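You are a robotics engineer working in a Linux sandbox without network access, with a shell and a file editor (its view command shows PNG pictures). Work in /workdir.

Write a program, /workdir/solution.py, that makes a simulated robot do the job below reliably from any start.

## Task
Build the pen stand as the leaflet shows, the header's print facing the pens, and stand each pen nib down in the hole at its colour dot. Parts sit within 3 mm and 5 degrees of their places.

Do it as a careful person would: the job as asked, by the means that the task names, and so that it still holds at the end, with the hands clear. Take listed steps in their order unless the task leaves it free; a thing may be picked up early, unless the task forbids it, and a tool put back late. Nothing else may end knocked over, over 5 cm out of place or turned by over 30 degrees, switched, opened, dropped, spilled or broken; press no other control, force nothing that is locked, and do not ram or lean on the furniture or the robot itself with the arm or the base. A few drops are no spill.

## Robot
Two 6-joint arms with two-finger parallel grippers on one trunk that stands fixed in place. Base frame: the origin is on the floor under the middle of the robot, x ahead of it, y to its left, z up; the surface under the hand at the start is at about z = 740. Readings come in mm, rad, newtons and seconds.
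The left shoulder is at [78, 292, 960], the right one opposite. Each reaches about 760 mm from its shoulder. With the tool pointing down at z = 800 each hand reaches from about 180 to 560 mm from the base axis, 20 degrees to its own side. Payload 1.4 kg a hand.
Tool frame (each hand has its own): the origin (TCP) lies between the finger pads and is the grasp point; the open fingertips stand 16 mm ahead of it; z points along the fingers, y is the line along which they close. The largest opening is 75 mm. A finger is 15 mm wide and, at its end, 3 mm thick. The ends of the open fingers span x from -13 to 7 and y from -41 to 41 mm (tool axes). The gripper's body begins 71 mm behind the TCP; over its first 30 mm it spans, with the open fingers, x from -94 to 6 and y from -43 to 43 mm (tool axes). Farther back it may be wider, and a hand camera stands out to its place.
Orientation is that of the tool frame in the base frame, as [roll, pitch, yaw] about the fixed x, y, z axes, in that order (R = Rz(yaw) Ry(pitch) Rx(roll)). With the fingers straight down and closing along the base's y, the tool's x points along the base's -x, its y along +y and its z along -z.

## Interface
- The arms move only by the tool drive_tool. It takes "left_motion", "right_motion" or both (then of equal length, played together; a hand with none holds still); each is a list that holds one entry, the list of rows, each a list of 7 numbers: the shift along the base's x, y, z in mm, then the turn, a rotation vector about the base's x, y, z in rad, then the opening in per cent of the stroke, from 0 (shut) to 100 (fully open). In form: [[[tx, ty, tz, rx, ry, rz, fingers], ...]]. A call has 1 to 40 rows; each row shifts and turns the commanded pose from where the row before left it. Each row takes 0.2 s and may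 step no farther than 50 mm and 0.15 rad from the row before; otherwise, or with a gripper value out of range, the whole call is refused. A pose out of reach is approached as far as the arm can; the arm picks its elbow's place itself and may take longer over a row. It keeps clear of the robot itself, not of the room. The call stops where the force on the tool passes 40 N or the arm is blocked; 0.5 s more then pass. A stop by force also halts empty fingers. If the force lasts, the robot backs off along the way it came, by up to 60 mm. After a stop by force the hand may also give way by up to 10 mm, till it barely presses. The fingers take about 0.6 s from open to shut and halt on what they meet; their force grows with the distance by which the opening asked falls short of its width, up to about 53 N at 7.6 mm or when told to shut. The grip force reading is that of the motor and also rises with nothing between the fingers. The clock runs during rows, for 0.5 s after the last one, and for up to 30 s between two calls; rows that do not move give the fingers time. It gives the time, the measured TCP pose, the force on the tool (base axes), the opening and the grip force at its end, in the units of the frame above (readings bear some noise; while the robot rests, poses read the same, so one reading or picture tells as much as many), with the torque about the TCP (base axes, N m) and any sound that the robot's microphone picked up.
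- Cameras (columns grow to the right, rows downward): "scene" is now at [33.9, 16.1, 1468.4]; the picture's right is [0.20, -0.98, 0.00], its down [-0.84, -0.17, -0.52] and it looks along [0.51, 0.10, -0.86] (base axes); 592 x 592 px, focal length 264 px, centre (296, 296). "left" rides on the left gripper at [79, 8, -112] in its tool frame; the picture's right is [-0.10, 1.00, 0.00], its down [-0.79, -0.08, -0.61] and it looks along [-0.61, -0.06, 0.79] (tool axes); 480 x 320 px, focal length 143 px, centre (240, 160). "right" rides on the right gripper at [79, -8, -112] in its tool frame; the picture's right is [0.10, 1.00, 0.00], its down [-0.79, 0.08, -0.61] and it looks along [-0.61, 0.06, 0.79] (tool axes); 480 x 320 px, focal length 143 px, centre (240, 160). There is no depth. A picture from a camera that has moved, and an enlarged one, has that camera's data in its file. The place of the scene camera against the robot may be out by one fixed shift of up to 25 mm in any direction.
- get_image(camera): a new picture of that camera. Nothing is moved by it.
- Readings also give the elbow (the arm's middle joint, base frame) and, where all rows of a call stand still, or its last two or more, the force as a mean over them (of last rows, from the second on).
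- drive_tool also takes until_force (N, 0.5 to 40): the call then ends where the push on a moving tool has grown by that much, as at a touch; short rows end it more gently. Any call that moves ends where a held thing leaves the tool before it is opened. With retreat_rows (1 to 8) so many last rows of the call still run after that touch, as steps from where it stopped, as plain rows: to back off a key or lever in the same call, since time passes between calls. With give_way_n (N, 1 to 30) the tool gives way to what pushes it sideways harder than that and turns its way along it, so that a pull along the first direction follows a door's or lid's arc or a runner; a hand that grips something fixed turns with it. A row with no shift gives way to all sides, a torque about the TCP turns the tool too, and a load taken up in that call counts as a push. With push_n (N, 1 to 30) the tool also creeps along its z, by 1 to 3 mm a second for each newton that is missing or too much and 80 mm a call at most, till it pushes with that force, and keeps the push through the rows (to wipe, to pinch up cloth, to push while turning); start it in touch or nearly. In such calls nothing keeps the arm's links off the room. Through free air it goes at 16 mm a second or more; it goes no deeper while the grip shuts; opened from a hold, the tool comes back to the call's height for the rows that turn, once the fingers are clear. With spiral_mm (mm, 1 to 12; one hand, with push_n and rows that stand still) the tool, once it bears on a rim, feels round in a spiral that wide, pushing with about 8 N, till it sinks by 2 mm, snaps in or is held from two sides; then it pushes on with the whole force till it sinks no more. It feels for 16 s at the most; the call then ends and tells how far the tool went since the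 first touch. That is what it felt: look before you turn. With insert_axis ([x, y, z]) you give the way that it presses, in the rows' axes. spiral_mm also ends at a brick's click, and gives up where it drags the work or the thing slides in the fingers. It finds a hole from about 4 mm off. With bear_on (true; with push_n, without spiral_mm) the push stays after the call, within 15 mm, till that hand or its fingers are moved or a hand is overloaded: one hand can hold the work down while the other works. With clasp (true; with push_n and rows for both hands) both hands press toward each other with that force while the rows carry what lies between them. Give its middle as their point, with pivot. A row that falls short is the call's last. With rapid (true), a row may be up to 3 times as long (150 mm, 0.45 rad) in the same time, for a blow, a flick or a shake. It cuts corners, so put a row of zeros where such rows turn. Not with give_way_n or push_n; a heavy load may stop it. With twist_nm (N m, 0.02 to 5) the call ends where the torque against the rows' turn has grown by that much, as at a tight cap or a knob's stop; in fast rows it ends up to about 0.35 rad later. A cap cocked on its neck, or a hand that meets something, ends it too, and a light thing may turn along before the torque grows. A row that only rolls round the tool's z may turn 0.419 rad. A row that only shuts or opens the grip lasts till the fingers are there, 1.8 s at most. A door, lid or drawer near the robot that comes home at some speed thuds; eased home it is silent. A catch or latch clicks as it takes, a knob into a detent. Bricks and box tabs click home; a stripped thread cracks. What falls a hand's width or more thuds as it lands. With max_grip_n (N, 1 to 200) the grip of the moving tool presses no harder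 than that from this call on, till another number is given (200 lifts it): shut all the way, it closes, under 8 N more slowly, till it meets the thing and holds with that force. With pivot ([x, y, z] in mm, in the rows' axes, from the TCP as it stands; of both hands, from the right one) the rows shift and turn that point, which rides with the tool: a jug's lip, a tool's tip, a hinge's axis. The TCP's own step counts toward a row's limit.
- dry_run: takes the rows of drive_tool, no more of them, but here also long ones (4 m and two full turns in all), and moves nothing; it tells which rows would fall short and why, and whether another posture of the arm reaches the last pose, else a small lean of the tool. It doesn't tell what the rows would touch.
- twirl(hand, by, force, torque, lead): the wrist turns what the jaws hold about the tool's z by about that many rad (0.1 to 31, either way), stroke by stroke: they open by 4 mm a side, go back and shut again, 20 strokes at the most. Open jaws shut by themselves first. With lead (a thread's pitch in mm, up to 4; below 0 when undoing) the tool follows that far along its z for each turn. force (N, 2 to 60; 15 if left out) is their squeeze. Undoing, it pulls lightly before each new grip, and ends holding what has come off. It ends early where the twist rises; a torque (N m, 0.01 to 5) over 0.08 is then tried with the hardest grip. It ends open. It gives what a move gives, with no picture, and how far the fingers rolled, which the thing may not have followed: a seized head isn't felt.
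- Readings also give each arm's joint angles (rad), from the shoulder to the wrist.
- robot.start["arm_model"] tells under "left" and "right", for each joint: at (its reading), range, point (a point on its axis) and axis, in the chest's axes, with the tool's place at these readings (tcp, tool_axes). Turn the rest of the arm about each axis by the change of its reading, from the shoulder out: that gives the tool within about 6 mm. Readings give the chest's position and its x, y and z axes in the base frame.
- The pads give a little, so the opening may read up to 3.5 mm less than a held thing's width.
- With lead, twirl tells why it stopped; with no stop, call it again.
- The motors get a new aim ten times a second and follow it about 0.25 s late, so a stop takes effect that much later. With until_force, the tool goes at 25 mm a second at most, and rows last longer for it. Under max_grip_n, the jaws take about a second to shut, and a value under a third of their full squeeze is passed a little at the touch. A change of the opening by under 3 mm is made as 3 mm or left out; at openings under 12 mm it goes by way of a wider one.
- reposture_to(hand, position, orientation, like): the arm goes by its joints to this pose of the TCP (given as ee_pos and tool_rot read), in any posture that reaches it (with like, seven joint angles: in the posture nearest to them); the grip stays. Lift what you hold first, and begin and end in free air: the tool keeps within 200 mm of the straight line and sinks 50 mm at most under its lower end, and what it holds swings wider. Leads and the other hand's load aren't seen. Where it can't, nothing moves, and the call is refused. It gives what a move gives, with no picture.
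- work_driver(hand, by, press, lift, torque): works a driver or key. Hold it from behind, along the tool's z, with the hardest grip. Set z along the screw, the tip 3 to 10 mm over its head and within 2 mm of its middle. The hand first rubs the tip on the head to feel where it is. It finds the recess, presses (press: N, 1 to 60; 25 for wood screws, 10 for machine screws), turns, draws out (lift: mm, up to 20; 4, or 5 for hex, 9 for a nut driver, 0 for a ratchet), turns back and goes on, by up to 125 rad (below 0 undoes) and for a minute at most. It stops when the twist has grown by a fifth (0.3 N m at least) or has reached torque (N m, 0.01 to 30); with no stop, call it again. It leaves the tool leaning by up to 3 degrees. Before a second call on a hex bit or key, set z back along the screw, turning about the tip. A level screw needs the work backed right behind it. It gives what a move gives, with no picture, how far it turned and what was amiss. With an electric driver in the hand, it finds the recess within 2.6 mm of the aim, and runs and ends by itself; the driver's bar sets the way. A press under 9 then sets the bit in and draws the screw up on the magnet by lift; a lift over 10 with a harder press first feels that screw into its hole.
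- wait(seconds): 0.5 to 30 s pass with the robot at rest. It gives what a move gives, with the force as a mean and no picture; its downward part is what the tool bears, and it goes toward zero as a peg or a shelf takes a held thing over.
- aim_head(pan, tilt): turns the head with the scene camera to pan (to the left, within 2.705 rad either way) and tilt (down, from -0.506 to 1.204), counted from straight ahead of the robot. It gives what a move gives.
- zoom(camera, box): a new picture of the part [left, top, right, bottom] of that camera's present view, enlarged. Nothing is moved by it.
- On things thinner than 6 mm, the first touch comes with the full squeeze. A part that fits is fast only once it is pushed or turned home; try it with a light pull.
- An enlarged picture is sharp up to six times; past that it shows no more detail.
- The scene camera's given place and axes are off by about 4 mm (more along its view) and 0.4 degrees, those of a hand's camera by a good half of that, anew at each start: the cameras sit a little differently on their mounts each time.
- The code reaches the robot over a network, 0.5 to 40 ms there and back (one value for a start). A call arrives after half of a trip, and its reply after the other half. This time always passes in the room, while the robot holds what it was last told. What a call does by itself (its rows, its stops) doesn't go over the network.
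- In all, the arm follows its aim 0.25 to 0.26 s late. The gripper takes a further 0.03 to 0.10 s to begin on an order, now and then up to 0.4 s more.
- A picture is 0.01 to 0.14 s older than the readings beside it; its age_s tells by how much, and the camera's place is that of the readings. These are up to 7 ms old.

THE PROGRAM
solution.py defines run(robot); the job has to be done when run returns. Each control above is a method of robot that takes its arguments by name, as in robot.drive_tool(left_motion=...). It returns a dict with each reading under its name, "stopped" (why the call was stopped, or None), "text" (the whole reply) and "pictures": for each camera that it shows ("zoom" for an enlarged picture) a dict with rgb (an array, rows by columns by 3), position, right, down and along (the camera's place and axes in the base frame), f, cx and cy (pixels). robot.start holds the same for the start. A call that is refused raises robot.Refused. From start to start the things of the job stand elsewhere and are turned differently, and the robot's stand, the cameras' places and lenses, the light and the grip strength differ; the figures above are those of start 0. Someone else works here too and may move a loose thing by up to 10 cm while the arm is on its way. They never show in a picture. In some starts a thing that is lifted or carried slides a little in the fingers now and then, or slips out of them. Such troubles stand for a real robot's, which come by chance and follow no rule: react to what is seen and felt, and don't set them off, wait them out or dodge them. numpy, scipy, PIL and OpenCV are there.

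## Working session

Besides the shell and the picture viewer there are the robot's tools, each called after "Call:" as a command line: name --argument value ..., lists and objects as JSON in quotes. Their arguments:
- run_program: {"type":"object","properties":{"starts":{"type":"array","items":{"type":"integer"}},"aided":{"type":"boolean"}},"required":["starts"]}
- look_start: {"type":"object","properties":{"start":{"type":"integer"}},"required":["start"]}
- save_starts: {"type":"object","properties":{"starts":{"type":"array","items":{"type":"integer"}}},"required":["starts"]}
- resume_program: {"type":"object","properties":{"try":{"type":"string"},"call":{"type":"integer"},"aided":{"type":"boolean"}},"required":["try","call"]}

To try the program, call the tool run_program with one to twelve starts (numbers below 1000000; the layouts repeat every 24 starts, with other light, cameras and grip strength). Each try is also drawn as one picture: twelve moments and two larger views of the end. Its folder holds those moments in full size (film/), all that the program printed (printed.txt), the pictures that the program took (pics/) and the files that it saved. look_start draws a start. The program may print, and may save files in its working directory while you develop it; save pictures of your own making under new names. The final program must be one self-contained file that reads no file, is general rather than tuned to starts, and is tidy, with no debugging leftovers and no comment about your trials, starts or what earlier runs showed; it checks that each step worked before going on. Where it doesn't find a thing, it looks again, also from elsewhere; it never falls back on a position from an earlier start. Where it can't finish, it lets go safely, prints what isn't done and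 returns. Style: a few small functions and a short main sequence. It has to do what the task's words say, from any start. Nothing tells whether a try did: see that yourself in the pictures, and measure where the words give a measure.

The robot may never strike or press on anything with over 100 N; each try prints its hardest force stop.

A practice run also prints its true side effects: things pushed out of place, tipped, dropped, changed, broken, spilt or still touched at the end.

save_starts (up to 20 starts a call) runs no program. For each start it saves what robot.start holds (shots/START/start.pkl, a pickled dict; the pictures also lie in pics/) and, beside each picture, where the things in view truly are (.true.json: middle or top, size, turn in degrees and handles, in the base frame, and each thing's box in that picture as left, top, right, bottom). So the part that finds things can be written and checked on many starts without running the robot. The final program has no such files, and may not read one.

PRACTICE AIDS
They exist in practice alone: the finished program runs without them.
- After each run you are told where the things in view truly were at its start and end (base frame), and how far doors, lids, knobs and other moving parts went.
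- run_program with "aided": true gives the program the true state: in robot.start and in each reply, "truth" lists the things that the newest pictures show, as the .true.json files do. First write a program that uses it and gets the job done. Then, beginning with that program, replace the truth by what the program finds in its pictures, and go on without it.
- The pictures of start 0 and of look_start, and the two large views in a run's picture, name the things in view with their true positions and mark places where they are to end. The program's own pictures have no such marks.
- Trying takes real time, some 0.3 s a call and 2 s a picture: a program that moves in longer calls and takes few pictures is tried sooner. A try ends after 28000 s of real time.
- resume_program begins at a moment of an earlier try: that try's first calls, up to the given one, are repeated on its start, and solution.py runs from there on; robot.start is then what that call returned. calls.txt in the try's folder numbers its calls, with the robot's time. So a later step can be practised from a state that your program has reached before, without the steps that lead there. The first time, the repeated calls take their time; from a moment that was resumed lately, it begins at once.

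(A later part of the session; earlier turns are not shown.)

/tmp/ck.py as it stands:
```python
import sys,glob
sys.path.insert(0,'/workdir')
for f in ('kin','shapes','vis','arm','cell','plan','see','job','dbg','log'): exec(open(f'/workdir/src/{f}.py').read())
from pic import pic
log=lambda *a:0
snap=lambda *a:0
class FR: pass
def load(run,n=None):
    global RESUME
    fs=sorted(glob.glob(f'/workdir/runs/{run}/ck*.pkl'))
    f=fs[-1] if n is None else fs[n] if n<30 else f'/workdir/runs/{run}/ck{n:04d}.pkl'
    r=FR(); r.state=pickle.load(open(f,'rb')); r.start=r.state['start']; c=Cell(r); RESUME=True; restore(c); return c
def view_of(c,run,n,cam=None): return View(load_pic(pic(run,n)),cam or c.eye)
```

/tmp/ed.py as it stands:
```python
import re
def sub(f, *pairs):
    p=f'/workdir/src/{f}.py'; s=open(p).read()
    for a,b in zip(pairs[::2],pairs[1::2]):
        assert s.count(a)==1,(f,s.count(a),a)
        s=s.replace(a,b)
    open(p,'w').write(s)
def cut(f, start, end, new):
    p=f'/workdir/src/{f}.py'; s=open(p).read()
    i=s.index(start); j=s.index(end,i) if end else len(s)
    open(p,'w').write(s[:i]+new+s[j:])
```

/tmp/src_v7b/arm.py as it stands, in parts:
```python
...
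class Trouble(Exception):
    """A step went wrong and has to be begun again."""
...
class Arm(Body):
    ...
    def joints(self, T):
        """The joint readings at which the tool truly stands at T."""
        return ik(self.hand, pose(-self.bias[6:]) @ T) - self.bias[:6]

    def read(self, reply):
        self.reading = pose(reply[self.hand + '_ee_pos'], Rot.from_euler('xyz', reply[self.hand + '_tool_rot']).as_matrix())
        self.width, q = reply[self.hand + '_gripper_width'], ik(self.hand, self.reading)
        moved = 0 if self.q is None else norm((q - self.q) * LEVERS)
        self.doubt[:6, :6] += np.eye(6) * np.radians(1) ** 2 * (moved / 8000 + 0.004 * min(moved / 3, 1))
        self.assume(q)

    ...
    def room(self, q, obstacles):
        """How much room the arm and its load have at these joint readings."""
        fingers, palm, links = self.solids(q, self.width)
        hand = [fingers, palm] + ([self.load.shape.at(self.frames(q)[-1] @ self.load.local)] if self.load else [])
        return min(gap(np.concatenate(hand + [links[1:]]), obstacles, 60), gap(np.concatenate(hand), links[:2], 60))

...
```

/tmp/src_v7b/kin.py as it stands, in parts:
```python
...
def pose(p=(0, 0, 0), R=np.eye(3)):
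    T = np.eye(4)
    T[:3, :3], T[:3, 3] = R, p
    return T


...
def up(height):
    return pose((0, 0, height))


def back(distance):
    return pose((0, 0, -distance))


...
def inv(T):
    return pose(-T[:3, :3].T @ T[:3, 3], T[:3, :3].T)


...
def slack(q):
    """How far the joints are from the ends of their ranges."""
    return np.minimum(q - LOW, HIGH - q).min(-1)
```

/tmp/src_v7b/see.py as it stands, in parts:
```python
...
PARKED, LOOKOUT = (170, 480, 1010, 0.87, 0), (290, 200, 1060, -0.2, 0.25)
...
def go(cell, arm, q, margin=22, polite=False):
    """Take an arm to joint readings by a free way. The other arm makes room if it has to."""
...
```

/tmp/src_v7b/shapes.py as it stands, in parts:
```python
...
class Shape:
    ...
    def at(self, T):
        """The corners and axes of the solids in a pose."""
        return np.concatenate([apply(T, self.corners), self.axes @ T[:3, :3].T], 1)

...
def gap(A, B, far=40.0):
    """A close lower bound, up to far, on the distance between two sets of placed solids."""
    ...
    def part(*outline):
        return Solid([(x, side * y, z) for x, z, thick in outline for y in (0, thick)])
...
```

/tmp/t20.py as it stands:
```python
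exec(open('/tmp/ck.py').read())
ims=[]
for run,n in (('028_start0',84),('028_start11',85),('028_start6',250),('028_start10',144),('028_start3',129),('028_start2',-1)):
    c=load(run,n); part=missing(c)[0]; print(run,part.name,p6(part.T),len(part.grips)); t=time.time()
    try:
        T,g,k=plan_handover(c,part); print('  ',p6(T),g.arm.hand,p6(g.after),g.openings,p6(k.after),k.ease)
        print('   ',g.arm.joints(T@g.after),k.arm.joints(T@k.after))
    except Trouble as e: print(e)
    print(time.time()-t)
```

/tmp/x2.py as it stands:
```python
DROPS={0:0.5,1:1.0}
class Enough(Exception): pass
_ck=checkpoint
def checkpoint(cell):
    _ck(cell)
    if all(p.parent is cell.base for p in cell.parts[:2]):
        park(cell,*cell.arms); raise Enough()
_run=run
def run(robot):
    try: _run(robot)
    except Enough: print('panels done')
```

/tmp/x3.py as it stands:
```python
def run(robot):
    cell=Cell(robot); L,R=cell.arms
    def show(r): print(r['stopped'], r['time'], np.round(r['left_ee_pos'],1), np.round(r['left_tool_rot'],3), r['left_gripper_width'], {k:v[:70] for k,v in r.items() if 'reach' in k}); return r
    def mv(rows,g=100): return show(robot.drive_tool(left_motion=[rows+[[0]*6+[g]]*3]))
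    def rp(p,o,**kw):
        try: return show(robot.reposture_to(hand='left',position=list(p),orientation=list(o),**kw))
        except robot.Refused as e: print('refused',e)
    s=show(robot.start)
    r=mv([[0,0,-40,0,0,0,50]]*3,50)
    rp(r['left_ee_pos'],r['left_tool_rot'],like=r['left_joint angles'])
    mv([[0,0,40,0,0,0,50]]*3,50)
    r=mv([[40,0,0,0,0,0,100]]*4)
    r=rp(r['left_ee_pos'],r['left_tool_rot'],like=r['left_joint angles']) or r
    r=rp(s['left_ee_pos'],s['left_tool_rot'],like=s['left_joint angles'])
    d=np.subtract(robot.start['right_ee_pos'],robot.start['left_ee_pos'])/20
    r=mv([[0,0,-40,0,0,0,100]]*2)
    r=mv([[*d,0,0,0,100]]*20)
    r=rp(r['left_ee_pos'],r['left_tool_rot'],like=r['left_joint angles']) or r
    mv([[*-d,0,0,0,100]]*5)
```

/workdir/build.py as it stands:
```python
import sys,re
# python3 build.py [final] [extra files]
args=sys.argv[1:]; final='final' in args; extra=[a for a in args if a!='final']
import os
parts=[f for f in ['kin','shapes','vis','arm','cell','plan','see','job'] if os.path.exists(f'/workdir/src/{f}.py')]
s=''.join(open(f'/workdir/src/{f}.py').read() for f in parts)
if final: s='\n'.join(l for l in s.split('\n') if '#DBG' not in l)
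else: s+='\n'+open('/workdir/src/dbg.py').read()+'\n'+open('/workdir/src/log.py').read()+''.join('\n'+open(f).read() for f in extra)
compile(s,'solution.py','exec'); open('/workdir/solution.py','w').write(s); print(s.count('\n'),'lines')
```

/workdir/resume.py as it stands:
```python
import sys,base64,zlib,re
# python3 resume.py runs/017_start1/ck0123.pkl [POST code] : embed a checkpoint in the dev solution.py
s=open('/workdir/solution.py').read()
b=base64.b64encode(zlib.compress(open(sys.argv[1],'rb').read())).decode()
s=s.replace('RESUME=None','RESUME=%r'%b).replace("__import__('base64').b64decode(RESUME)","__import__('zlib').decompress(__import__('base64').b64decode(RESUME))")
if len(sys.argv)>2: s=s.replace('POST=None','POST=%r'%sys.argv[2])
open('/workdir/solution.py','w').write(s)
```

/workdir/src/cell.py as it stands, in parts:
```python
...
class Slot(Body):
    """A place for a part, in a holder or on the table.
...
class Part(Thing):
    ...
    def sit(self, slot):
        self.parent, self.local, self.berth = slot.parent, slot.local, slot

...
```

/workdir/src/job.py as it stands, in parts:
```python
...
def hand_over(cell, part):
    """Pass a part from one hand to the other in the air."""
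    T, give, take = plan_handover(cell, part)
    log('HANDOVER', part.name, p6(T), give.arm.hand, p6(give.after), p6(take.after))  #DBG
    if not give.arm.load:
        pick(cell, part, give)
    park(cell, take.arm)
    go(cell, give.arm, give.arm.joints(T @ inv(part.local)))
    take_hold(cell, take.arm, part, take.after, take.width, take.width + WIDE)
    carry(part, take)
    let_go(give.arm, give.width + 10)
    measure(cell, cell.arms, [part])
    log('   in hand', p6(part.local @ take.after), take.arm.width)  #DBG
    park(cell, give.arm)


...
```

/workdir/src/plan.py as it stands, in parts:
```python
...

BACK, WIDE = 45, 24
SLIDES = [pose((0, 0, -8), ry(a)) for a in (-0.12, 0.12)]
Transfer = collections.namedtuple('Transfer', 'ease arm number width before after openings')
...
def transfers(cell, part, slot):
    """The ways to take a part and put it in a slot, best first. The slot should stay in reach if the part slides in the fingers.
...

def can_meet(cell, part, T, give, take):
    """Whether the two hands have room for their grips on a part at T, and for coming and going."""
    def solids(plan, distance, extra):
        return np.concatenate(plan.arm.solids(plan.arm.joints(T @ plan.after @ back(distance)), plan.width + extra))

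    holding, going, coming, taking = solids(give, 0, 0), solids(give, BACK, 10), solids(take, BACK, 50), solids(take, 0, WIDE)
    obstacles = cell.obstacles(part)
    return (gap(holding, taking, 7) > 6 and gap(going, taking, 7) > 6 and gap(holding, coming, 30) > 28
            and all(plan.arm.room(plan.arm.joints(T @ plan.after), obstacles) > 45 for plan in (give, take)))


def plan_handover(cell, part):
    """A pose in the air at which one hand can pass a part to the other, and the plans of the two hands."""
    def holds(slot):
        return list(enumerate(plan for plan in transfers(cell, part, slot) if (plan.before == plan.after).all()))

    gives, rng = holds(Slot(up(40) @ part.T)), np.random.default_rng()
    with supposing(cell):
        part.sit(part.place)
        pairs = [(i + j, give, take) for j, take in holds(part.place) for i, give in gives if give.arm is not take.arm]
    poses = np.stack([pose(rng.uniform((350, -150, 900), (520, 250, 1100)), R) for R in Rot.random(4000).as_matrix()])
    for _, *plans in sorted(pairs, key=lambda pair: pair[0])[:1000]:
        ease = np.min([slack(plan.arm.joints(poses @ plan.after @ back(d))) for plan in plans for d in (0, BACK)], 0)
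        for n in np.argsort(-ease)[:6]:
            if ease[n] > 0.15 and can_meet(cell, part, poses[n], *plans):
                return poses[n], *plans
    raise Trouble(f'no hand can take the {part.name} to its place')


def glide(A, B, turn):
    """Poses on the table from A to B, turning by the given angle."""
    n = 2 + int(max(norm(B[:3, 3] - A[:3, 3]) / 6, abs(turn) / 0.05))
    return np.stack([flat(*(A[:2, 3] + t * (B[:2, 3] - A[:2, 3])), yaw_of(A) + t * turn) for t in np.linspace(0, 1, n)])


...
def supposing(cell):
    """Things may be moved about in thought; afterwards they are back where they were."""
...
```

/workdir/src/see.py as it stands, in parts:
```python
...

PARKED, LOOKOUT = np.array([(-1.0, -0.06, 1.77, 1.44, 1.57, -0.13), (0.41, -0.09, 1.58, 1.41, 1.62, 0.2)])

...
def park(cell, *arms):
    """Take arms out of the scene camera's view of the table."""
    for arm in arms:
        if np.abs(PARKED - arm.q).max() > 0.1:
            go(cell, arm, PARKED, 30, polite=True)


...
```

View /tmp/a.jpg

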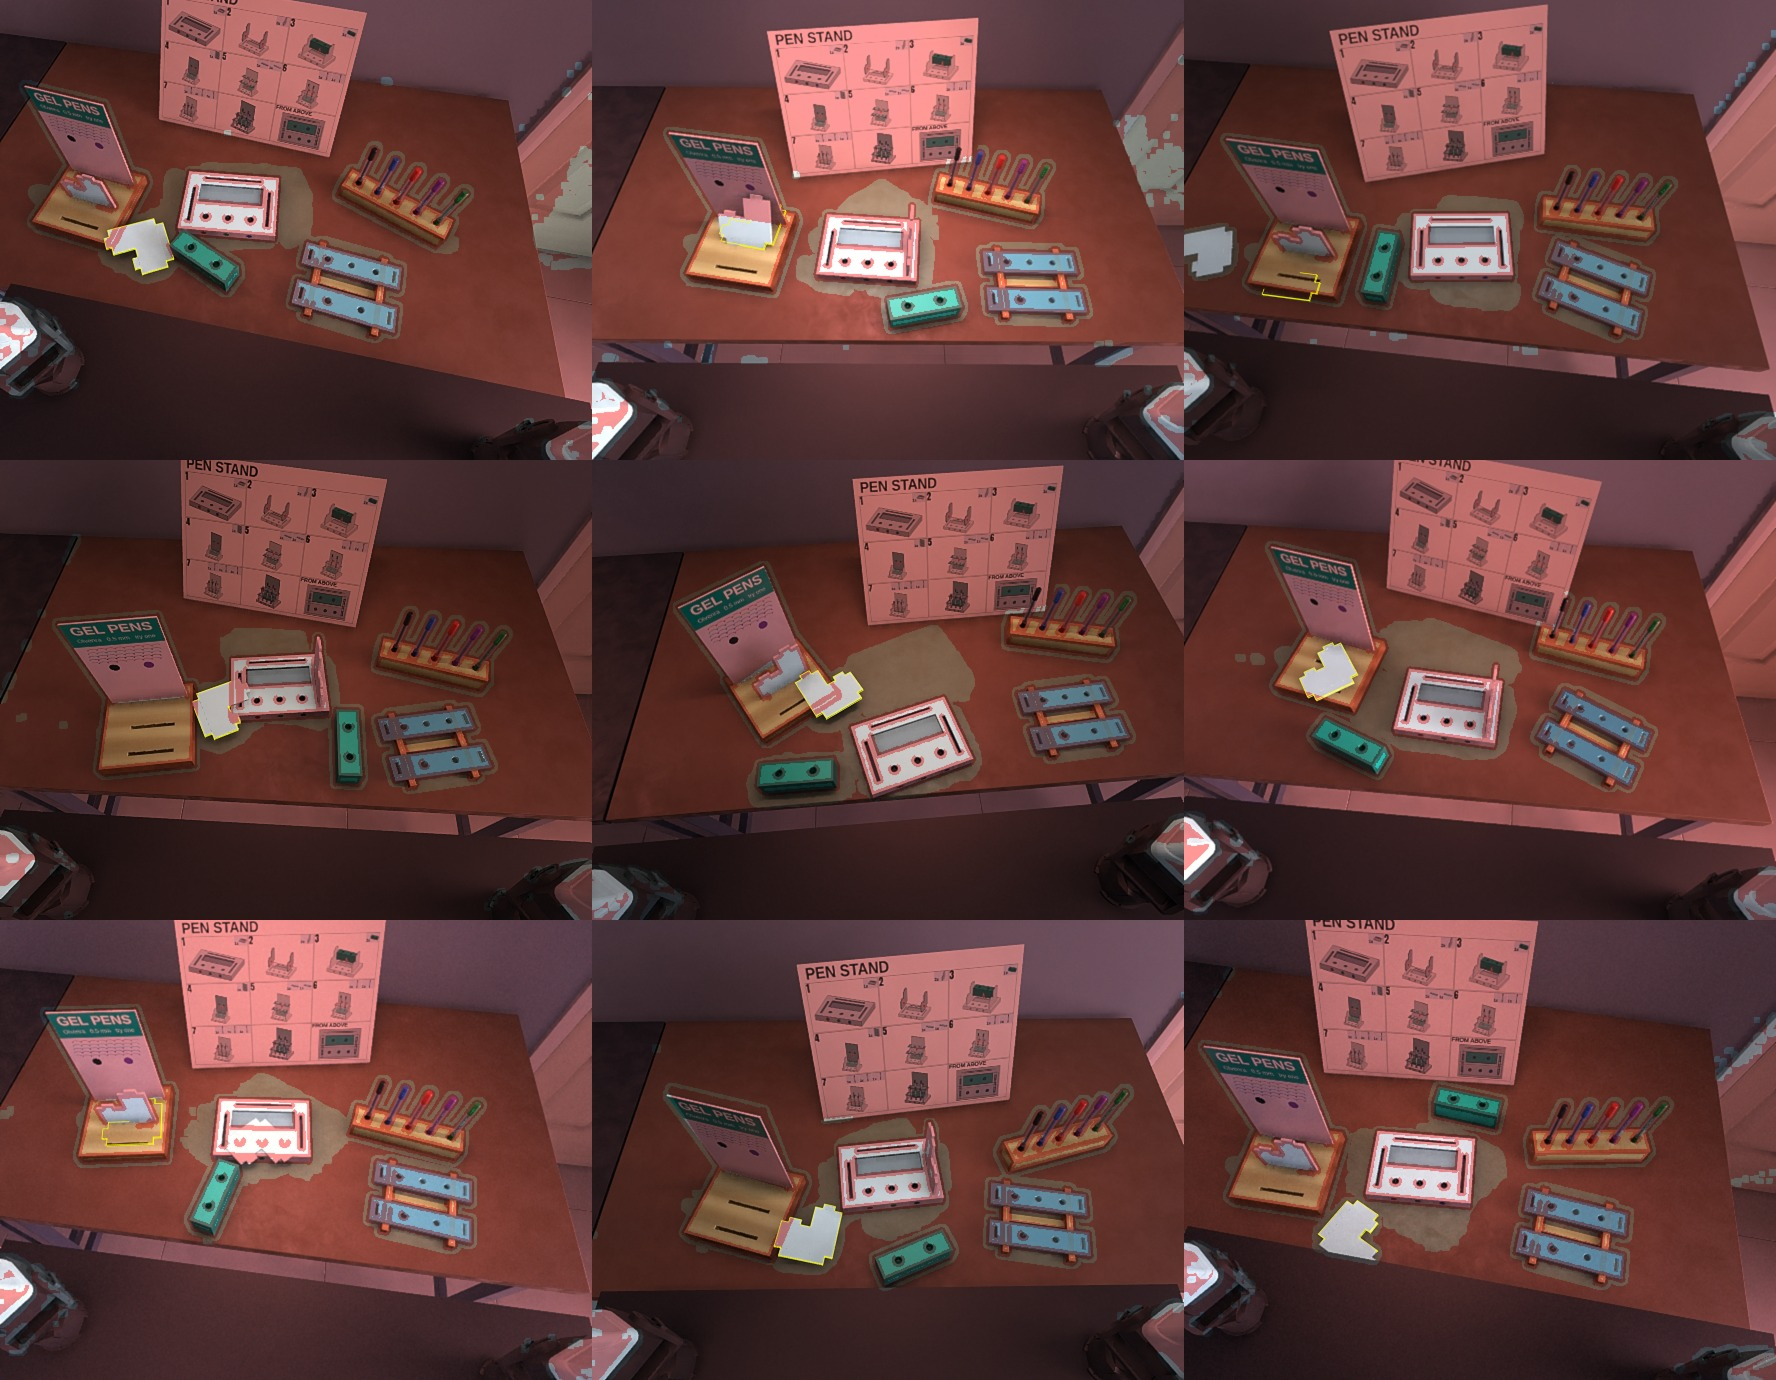

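```bash
cd /workdir; sed 's/^DROPS=.*/DROPS={}/' /tmp/x2.py > /tmp/x3.py; python3 build.py /tmp/x3.py; python3 resume.py runs/028_start10/ck0144.pkl
```

```text
1960 lines
```

Call:
resume_program --try "028_start10" --call 144 --aided true

```text
start 10: the program ran to its end; ended at 428 s after 102 calls; force stops 0; side effects: none; picture: runs/029_start10/film.png
truly, at the start (base frame, mm): pen stand base middle [418.0, -4.0, 751.0], turned -158.0 degrees; side panel middle [289.0, 284.0, 809.0], turned -16.0 degrees; side panel middle [341.0, 267.0, 809.0], turned 164.0 degrees; header board middle [406.0, 257.0, 871.0], turned -106.0 degrees; step block middle [239.0, -42.0, 763.0], turned 113.0 degrees; three-hole plate middle [354.0, -290.0, 757.0], turned -99.0 degrees; two-hole plate middle [275.0, -277.0, 757.0], turned -99.0 degrees; stick pen middle [457.0, -267.0, 820.0], turned -74.0 degrees; stick pen middle [469.0, -308.0, 820.0], turned -74.0 degrees; stick pen middle [480.0, -348.0, 820.0], turned -74.0 degrees; stick pen middle [492.0, -389.0, 820.0], turned -74.0 degrees; stick pen middle [503.0, -429.0, 820.0], turned -74.0 degrees; slotted block middle [348.0, 274.0, 753.0], turned -106.0 degrees; plate rest middle [315.0, -284.0, 747.0], turned -99.0 degrees; pen block middle [480.0, -347.0, 760.0], turned -74.0 degrees
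truly, at the end (base frame, mm): pen stand base middle [418.0, -1.0, 751.0], turned -84.0 degrees; side panel middle [417.0, -82.0, 805.0], turned -84.0 degrees; side panel middle [294.0, 151.0, 756.0], turned -99.0 degrees; header board middle [402.0, 259.0, 871.0], turned -106.0 degrees; step block middle [239.0, -42.0, 763.0], turned 113.0 degrees; three-hole plate middle [354.0, -290.0, 757.0], turned -99.0 degrees; two-hole plate middle [275.0, -277.0, 757.0], turned -99.0 degrees; stick pen middle [457.0, -267.0, 820.0], turned -74.0 degrees; stick pen middle [469.0, -308.0, 820.0], turned -74.0 degrees; stick pen middle [480.0, -348.0, 820.0], turned -74.0 degrees; stick pen middle [492.0, -389.0, 820.0], turned -74.0 degrees; stick pen middle [503.0, -429.0, 820.0], turned -74.0 degrees; slotted block middle [349.0, 274.0, 753.0], turned -106.0 degrees; plate rest middle [315.0, -284.0, 747.0], turned -99.0 degrees; pen block middle [480.0, -347.0, 760.0], turned -74.0 degrees
Taking stock, as the left hand cannot reach there.
Taking stock, as no hand can take the left side panel to its place.
Taking stock, as no hand can take the left side panel to its place.
Taking stock, as no hand can take the left side panel to its place.
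Taking stock, as no hand can take the left side panel to its place.
Taking stock, as no hand can take the left side panel to its place.
Not done: left side panel, step block, header, front plate, back plate, pen, pen, pen, pen, pen
```

```bash
cd /workdir; grep -v "review\|route" runs/029_start10/log.txt | cut -c1-200 | sed -n 1,50p; ls runs/029_start10
```

```text
  look 35 base:97 rights:90 all 95 z 0.6
  look 36 rack:83 header:98 all 92 z 0.4
  look 37 plater:66 frontp:96 backpl:95 all 88 z 0.3
  look 38 penblo:87 pen:86 pen:69 pen:78 pen:69 pen:71 all 77 z 0.3
   watch 23 [np.float64(0.776), np.float64(0.789), np.float64(0.87)] False
  look 39 base:97/98 rights:90/92 leftsi:93/83 all 95/90 z 1.3
FALLEN left side panel [ 240.31  159.91  756.98 -122.61   25.21 -123.61] [297.98 150.08 756.07]
  look 40 stepbl:94 all 94 z 0.1
CHECKPOINT 158 t 273.7
HANDOVER left side panel [503.58 -45.22 903.94  18.06 -71.27 -65.16] right [ 13.  28.  80.  -0. -90.  -0.] [   0.     20.     86.    127.28 -127.28   -0.  ]
PICK left side panel right 0.2 [ 13.  28.  80.  -0. -90.  -0.] (np.int64(62), np.int64(102))
  look 41 leftsi:70/88 all 70/88 z 1.2
    settle right [ 0.19 -0.47  0.18  0.02  0.2  -0.04] 0.6 [0. 0. 0. 0. 0. 0.]
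  look 42 leftsi:73/92 all 73/92 z 2.0
    settle right [-0.49 -0.58 -1.07  0.07  0.19 -0.16] 1.3 [0. 0. 0. 0. 0. 0.]
    settle right [ 0.9  -0.75 -1.23 -0.1   0.21 -0.05] 1.7 [-0.11  0.17 -0.11  0.05 -0.16  0.02]
    settle right [ 0.34 -1.1  -0.92  0.19  0.05  0.  ] 1.5 [-0.11  0.19  0.03 -0.12 -0.26  0.05]
   at grasp [ 0.34 -1.1  -0.92  0.19  0.05  0.  ]
   width left side panel 50.8
    settle right [-1.31  4.64  4.26 -0.79 -0.22  0.16] 6.6 [-0.1   0.22  0.05 -0.11 -0.26  0.04]
    settle right [-0.74  2.69  2.52 -0.56 -0.25  0.05] 3.9 [-0.12  0.08 -0.04 -0.13 -0.27  0.  ]
  look 43 leftsi:73/87 all 73/87 z 0.8
   in hand [-0.64  0.16  0.81 -0.09  0.06 -0.28] 50.8
  look 44 leftsi:92/80/85 all 92/80/85 z 1.1
TROUBLE the left hand cannot reach there call 182
  look 45 base:96 rights:90 all 95 z 0.5
  look 46 rack:84 header:98 all 92 z 0.3
  look 47 plater:65 frontp:95 backpl:95 all 87 z 0.2
  look 48 penblo:88 pen:88 pen:69 pen:78 pen:68 pen:71 all 78 z 0.3
  look 49 stepbl:94 all 94 z 0.1
CHECKPOINT 190 t 346.1
TROUBLE no hand can take the left side panel to its place call 190
  look 50 base:97 rights:90 all 95 z 0.2
  look 51 rack:84 header:98 all 92 z 0.3
  look 52 plater:64 frontp:96 backpl:95 all 87 z 0.2
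  look 53 penblo:88 pen:88 pen:68 pen:77 pen:69 pen:70 all 77 z 0.2
  look 54 stepbl:94 all 94 z 0.1
CHECKPOINT 197 t 352.9
TROUBLE no hand can take the left side panel to its place call 197
  look 55 base:97 rights:90 all 95 z 0.2
  look 56 rack:83 header:98 all 92 z 0.2
  look 57 plater:67 frontp:96 backpl:94 all 88 z 0.2
  look 58 penblo:88 pen:88 pen:69 pen:78 pen:69 pen:72 all 78 z 0.2
  look 59 stepbl:94 all 94 z 0.1
CHECKPOINT 204 t 359.7
TROUBLE no hand can take the left side panel to its place call 204
  look 60 base:97 rights:90 all 95 z 0.1
  look 61 rack:85 header:98 all 93 z 0.2
  look 62 plater:65 frontp:95 backpl:94 all 87 z 0.2
  look 63 penblo:86 pen:87 pen:68 pen:78 pen:68 pen:70 all 77 z 0.2
calls.txt
ck0158.pkl
ck0190.pkl
ck0197.pkl
ck0204.pkl
ck0211.pkl
ck0218.pkl
film
film.png
log.txt
look035.jpg
look036.jpg
look037.jpg
look038.jpg
look039.jpg
look040.jpg
look041.jpg
look042.jpg
look043.jpg
look044.jpg
look045.jpg
look046.jpg
look047.jpg
look048.jpg
look049.jpg
look050.jpg
look051.jpg
look052.jpg
look053.jpg
look054.jpg
look055.jpg
look056.jpg
look057.jpg
look058.jpg
look059.jpg
look060.jpg
look061.jpg
look062.jpg
look063.jpg
look064.jpg
look065.jpg
look066.jpg
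look067.jpg
look068.jpg
look069.jpg
look070.jpg
look071.jpg
look072.jpg
look073.jpg
look074.jpg
pics
printed.txt
solution.py
```

```bash
cd /workdir; grep -A12 "look 43" runs/029_start10/log.txt | cut -c1-200; grep -n "PICK" -A14 runs/029_start10/log.txt | tail -42 | cut -c1-160 | head -5
```

```text
  look 43 leftsi:73/87 all 73/87 z 0.8
   in hand [-0.64  0.16  0.81 -0.09  0.06 -0.28] 50.8
   route right 2 22 5 14
   route left None 22 56 12
   route right 3 30 10 58
   route left 3 22 56 60
  look 44 leftsi:92/80/85 all 92/80/85 z 1.1
TROUBLE the left hand cannot reach there call 182
   route left 2 30 60 55
  look 45 base:96 rights:90 all 95 z 0.5
   review right side panel 0.91
  look 46 rack:84 header:98 all 92 z 0.3
   review header 0.99
22:PICK left side panel right 0.2 [ 13.  28.  80.  -0. -90.  -0.] (np.int64(62), np.int64(102))
23-   route right 2 22 59 32
24-  look 41 leftsi:70/88 all 70/88 z 1.2
25-    settle right [ 0.19 -0.47  0.18  0.02  0.2  -0.04] 0.6 [0. 0. 0. 0. 0. 0.]
26-  look 42 leftsi:73/92 all 73/92 z 2.0
```

View /workdir/runs/029_start10/look044.jpg

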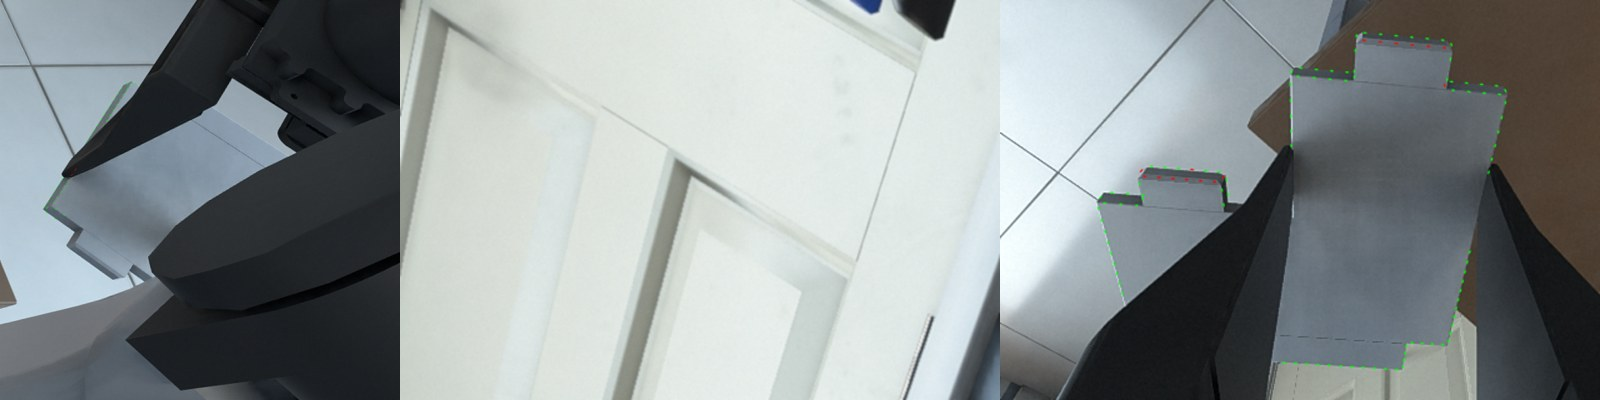

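```bash
cd /workdir; cat > /tmp/e1.py <<'E'
exec(open('/tmp/ed.py').read())
cut('plan','def can_meet','def glide','''def can_meet(cell, part, T, give, take):
    """Whether the two hands have room for their grips on a part at T, and for coming and going."""
    def solids(plan, distance, extra):
        return np.concatenate(plan.arm.solids(plan.arm.joints(T @ plan.after @ back(distance)), plan.width + extra))

    holding, going, taking, coming = solids(give, 0, 0), solids(give, BACK, 10), solids(take, 0, WIDE), solids(take, BACK, WIDE)
    obstacles = cell.obstacles(part)
    return (gap(holding, taking, 7) > 6 and gap(going, taking, 7) > 6 and gap(holding, coming) > 30 and gap(part.shape.at(T), obstacles) > 39
            and all(plan.arm.room(plan.arm.joints(T @ plan.after @ back(d)), obstacles) > 39 for plan in (give, take) for d in (0, FAR)))


def plan_handover(cell, part):
    """A pose in the air at which one hand can pass a part to the other, and the plans of the two hands."""
    def holds(slot):
        return [plan for plan in transfers(cell, part, slot) if (plan.before == plan.after).all()]

    gives = [part.parent.plan._replace(after=inv(part.local))] if part.parent in cell.arms else holds(Slot(up(40) @ part.T))
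    with supposing(cell):
        part.sit(part.place)
        takes = holds(part.place)
    pairs = [(i + j, give, take) for i, give in enumerate(gives) for j, take in enumerate(takes) if give.arm is not take.arm]
    poses = np.stack([pose(np.random.uniform((350, -150, 900), (520, 250, 1100)), R) for R in Rot.random(4000).as_matrix()])
    for _, *plans in sorted(pairs, key=lambda pair: pair[0])[:1000]:
        qs = np.stack([plan.arm.joints(poses @ plan.after @ back(d)) for plan in plans for d in (0, FAR)])
        ease = slack(qs).min(0)
        for n in np.argsort(0.02 * np.abs(qs - LOOKOUT).sum((0, 2)) - np.minimum(ease, 0.3) - (ease > 0.15))[:6]:
            if ease[n] > 0.15 and can_meet(cell, part, poses[n], *plans):
                return poses[n], *plans
    raise Trouble(f'no hand can take the {part.name} to its place')


''')
sub('plan','BACK, WIDE = 45, 24\n','BACK, FAR, WIDE = 45, 90, 24\nPARKED, LOOKOUT = np.array([(-1.0, -0.06, 1.77, 1.44, 1.57, -0.13), (0.41, -0.09, 1.58, 1.41, 1.62, 0.2)])\n')
cut('see','PARKED, LOOKOUT','def go(','')
sub('job','''    park(cell, take.arm)
    go(cell, give.arm, give.arm.joints(T @ inv(part.local)))
''','''    park(cell, take.arm)
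    go(cell, give.arm, give.arm.joints(T @ inv(part.local)))
    go(cell, take.arm, take.arm.joints(part.T @ take.after @ back(FAR)), polite=True)
''')
E
python3 /tmp/e1.py; python3 /tmp/t20.py;  python3 build.py /tmp/x3.py; python3 resume.py runs/028_start10/ck0144.pkl
```

```text
028_start0 right side panel [334.44 243.96 746.86 -35.42 -76.87 -52.74] 202
   [483.56 247.25 962.15   7.54 -89.77  36.18] left [  13.9    28.     82.95   -0.   -102.     -0.  ] (np.int64(102), np.int64(102)) [   0.     28.    102.   -106.65  106.65   34.65] 0.25
    [0.03 0.06 1.81 0.91 1.39 0.63] [ 1.07  0.67  1.86 -0.73  1.51 -1.8 ]
1.9879004955291748
028_start11 right side panel [250.58 262.02 741.97  50.76 -78.61  50.96] 202
no hand can take the right side panel to its place
0.5187332630157471
028_start6 left side panel [311.22 310.07 742.46  94.35  49.49 -93.96] 202
   [487.78 189.32 970.93 -45.03 -64.61 108.84] right [-14.08  28.   100.69 149.23  -0.   100.65] (np.int64(102), np.int64(102)) [   0.     28.    116.    127.28 -127.28   -0.  ] 0.25
    [0.57 0.84 1.27 0.15 0.46 1.37] [ 0.94  0.19  2.13  0.51  2.69 -1.79]
1.115173101425171
028_start10 left side panel [ 240.17  159.85  757.13 -122.48   25.3  -123.6 ] 202
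   [458.54  27.77 991.45  19.27 -48.84 -67.16] right [ 13.  28.  80.  -0. -90.  -0.] (np.int64(62), np.int64(102)) [   0.     14.     96.   -122.59  122.59    9.65] 0.25
    [0.42 0.54 1.33 0.72 0.48 1.45] [ 0.79 -0.11  1.87  0.47  2.11  0.86]
0.9759275913238525
028_start3 left side panel [367.9  189.97 766.92  50.96  80.24 -46.96] 202
   [ 359.02 -145.98  938.24   -7.58   19.98  -81.77] left [-13.  28.  95.   0.  90.   0.] (np.int64(102), np.int64(102)) [   0.    -34.     56.   -100.84  100.84   41.77] 0.25
    [ 0.69  0.45  1.71 -0.43  0.78  0.16] [ 0.42 -0.12  1.88  0.86  1.6   0.34]
1.7331013679504395
028_start2 right side panel [349.6  504.82 743.27 -54.54 -78.05 -54.65] 202
no hand can take the right side panel to its place
0.4558572769165039
1961 lines
```

Call:
resume_program --try "028_start10" --call 144 --aided true

```text
start 10: the program ran to its end; ended at 399 s after 82 calls; force stops 0; side effects: none; picture: runs/030_start10/film.png
truly, at the start (base frame, mm): pen stand base middle [418.0, -4.0, 751.0], turned -158.0 degrees; side panel middle [289.0, 284.0, 809.0], turned -16.0 degrees; side panel middle [341.0, 267.0, 809.0], turned 164.0 degrees; header board middle [406.0, 257.0, 871.0], turned -106.0 degrees; step block middle [239.0, -42.0, 763.0], turned 113.0 degrees; three-hole plate middle [354.0, -290.0, 757.0], turned -99.0 degrees; two-hole plate middle [275.0, -277.0, 757.0], turned -99.0 degrees; stick pen middle [457.0, -267.0, 820.0], turned -74.0 degrees; stick pen middle [469.0, -308.0, 820.0], turned -74.0 degrees; stick pen middle [480.0, -348.0, 820.0], turned -74.0 degrees; stick pen middle [492.0, -389.0, 820.0], turned -74.0 degrees; stick pen middle [503.0, -429.0, 820.0], turned -74.0 degrees;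 slotted block middle [348.0, 274.0, 753.0], turned -106.0 degrees; plate rest middle [315.0, -284.0, 747.0], turned -99.0 degrees; pen block middle [480.0, -347.0, 760.0], turned -74.0 degrees
truly, at the end (base frame, mm): pen stand base middle [418.0, -1.0, 751.0], turned -84.0 degrees; side panel middle [417.0, -82.0, 805.0], turned -84.0 degrees; side panel middle [400.0, 78.0, 805.0], turned -84.0 degrees; header board middle [402.0, 259.0, 871.0], turned -106.0 degrees; step block middle [239.0, -42.0, 763.0], turned 113.0 degrees; three-hole plate middle [354.0, -290.0, 757.0], turned -99.0 degrees; two-hole plate middle [275.0, -277.0, 757.0], turned -99.0 degrees; stick pen middle [457.0, -267.0, 820.0], turned -74.0 degrees; stick pen middle [469.0, -308.0, 820.0], turned -74.0 degrees; stick pen middle [480.0, -348.0, 820.0], turned -74.0 degrees; stick pen middle [492.0, -389.0, 820.0], turned -74.0 degrees; stick pen middle [503.0, -429.0, 820.0], turned -74.0 degrees; plate rest middle [315.0, -284.0, 747.0], turned -99.0 degrees; slotted block middle [349.0, 274.0, 753.0], turned -106.0 degrees; short ruler middle [303.0, 803.0, 842.0], turned 84.0 degrees; long ruler middle [408.0, 787.0, 867.0], turned -96.0 degrees
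panels done
```

```bash
cd /workdir; grep -A60 HANDOVER runs/030_start10/log.txt | grep -v "settle\|review" | cut -c1-200; python3 - <<'E'
import cv2,numpy as np
ims=[cv2.imread(f'/workdir/runs/030_start10/look{n:03d}.jpg') for n in (44,45,46)]
w=max(i.shape[1] for i in ims); cv2.imwrite('/tmp/a.jpg',np.vstack([np.pad(i,((0,0),(0,w-i.shape[1]),(0,0))) for i in ims]))
E
```

```text
HANDOVER left side panel [498.79  -3.24 997.77  -6.93 -50.02 -79.52] right [ 13.  28.  80.  -0. -90.  -0.] [   0.     14.     96.   -122.59  122.59    9.65]
PICK left side panel right 0.2 [ 13.  28.  80.  -0. -90.  -0.] (np.int64(62), np.int64(102))
   route right 3 22 59 32
  look 41 leftsi:72/92 all 72/92 z 1.2
  look 42 leftsi:73/90 all 73/90 z 1.1
   at grasp [-0.52 -0.8  -0.9   0.12  0.2  -0.12]
   width left side panel 50.8
  look 43 leftsi:74/88 all 74/88 z 0.8
   in hand [ 0.89  0.24  0.88  0.16 -0.08 -0.  ] 50.8
   route right 2 22 5 60
   route left 1 22 56 54
   route left 1 22 53 12
  look 44 leftsi:87/80/85 all 87/80/85 z 2.0
  look 45 leftsi:89/93/94 all 89/93/94 z 1.4
   at grasp [ 0.08  0.82  0.34 -0.14 -0.07 -0.14]
   width left side panel 4.2
  look 46 leftsi:88/66/92 all 88/66/92 z 1.4
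   in hand [ 0.35  0.49  0.24 -0.41 -0.02  0.26] 4.2
   route right 1 30 36 58
   route left 1 22 60 19
   watch 7 [np.float64(0.383), np.float64(0.471), np.float64(0.489)] False
   route right 1 22 59 60
  look 47 base:98/96/99 rights:96/93/94 leftsi:86/80/93 all 96/93/97 z 3.6
   part off 34 [-0.89  1.01  0.39  0.43 -0.23  0.51] in hand [ 0.66 -0.69 -1.86  0.29 -0.95 -0.18]
  look 48 base:99/97/99 rights:94/91/92 leftsi:83/84/93 all 95/93/96 z 2.1
   part off 19 [ 0.19 -0.75  1.92 -0.32  0.01 -0.17] in hand [ 0.59 -0.75 -1.51  0.32 -0.78 -0.19]
  look 49 base:99/97/99 rights:94/92/90 leftsi:79/82/94 all 94/93/96 z 0.8
   part off 19 [ 0.67  0.31  0.15 -0.12 -0.08 -0.01] in hand [ 0.6  -0.74 -1.58  0.34 -0.79 -0.2 ]
    lower (0, 0, 0) [-0.33  0.5  -0.6   0.1   0.12  0.11] 0.6
  look 50 base:98/98/98 rights:95/88/93 leftsi:89/84/95 all 96/93/97 z 1.1
   part off 0 [ 0.15  0.1  -0.48 -0.06 -0.05  0.03] in hand [ 0.72 -0.77 -1.7   0.31 -0.74 -0.2 ]
  look 51 leftsi:80/90/88 base:99/97/99 rights:94/93/92 all 93/95/95 z 1.4
SEATED left side panel [ 0.38 -0.1   0.04  0.02 -0.06  0.11]
CHECKPOINT 224 t 385.9
   route left 3 30 25 55
   route right 1 30 60 58
```

View /tmp/a.jpg

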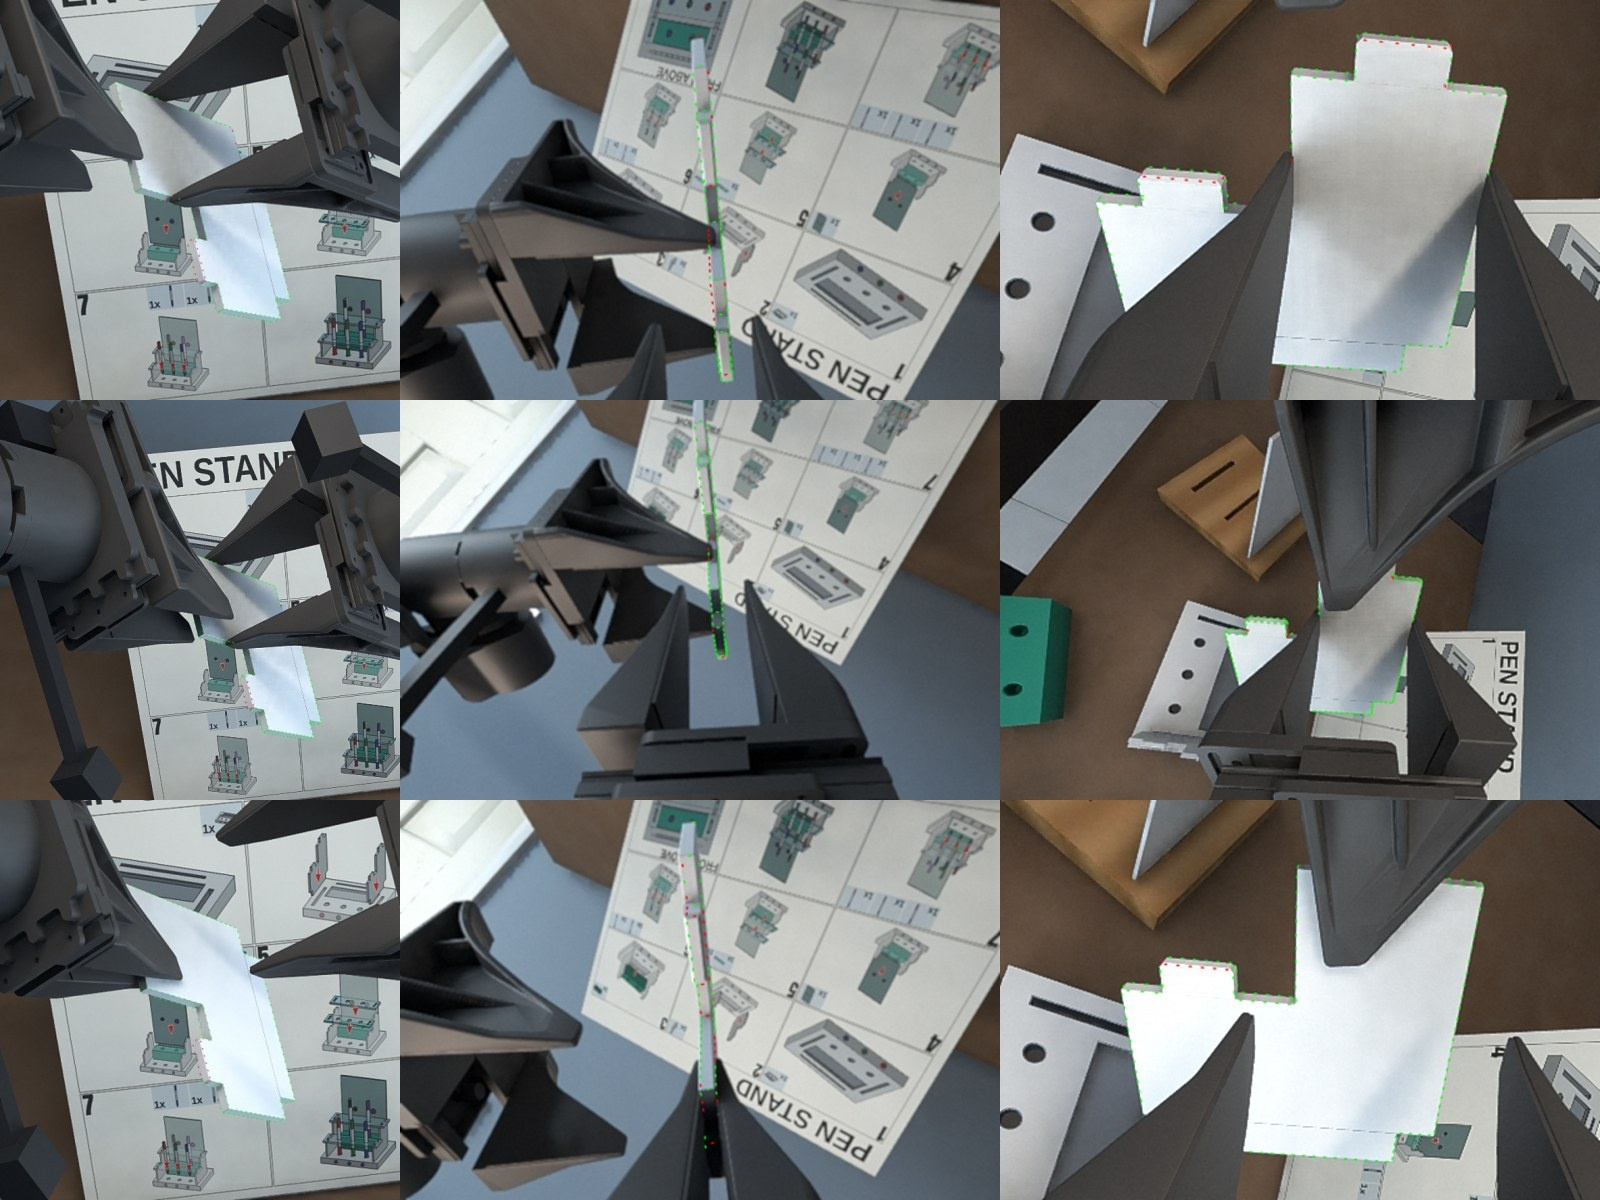

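```bash
cd /workdir; python3 build.py /tmp/x2.py
```

```text
1961 lines
```

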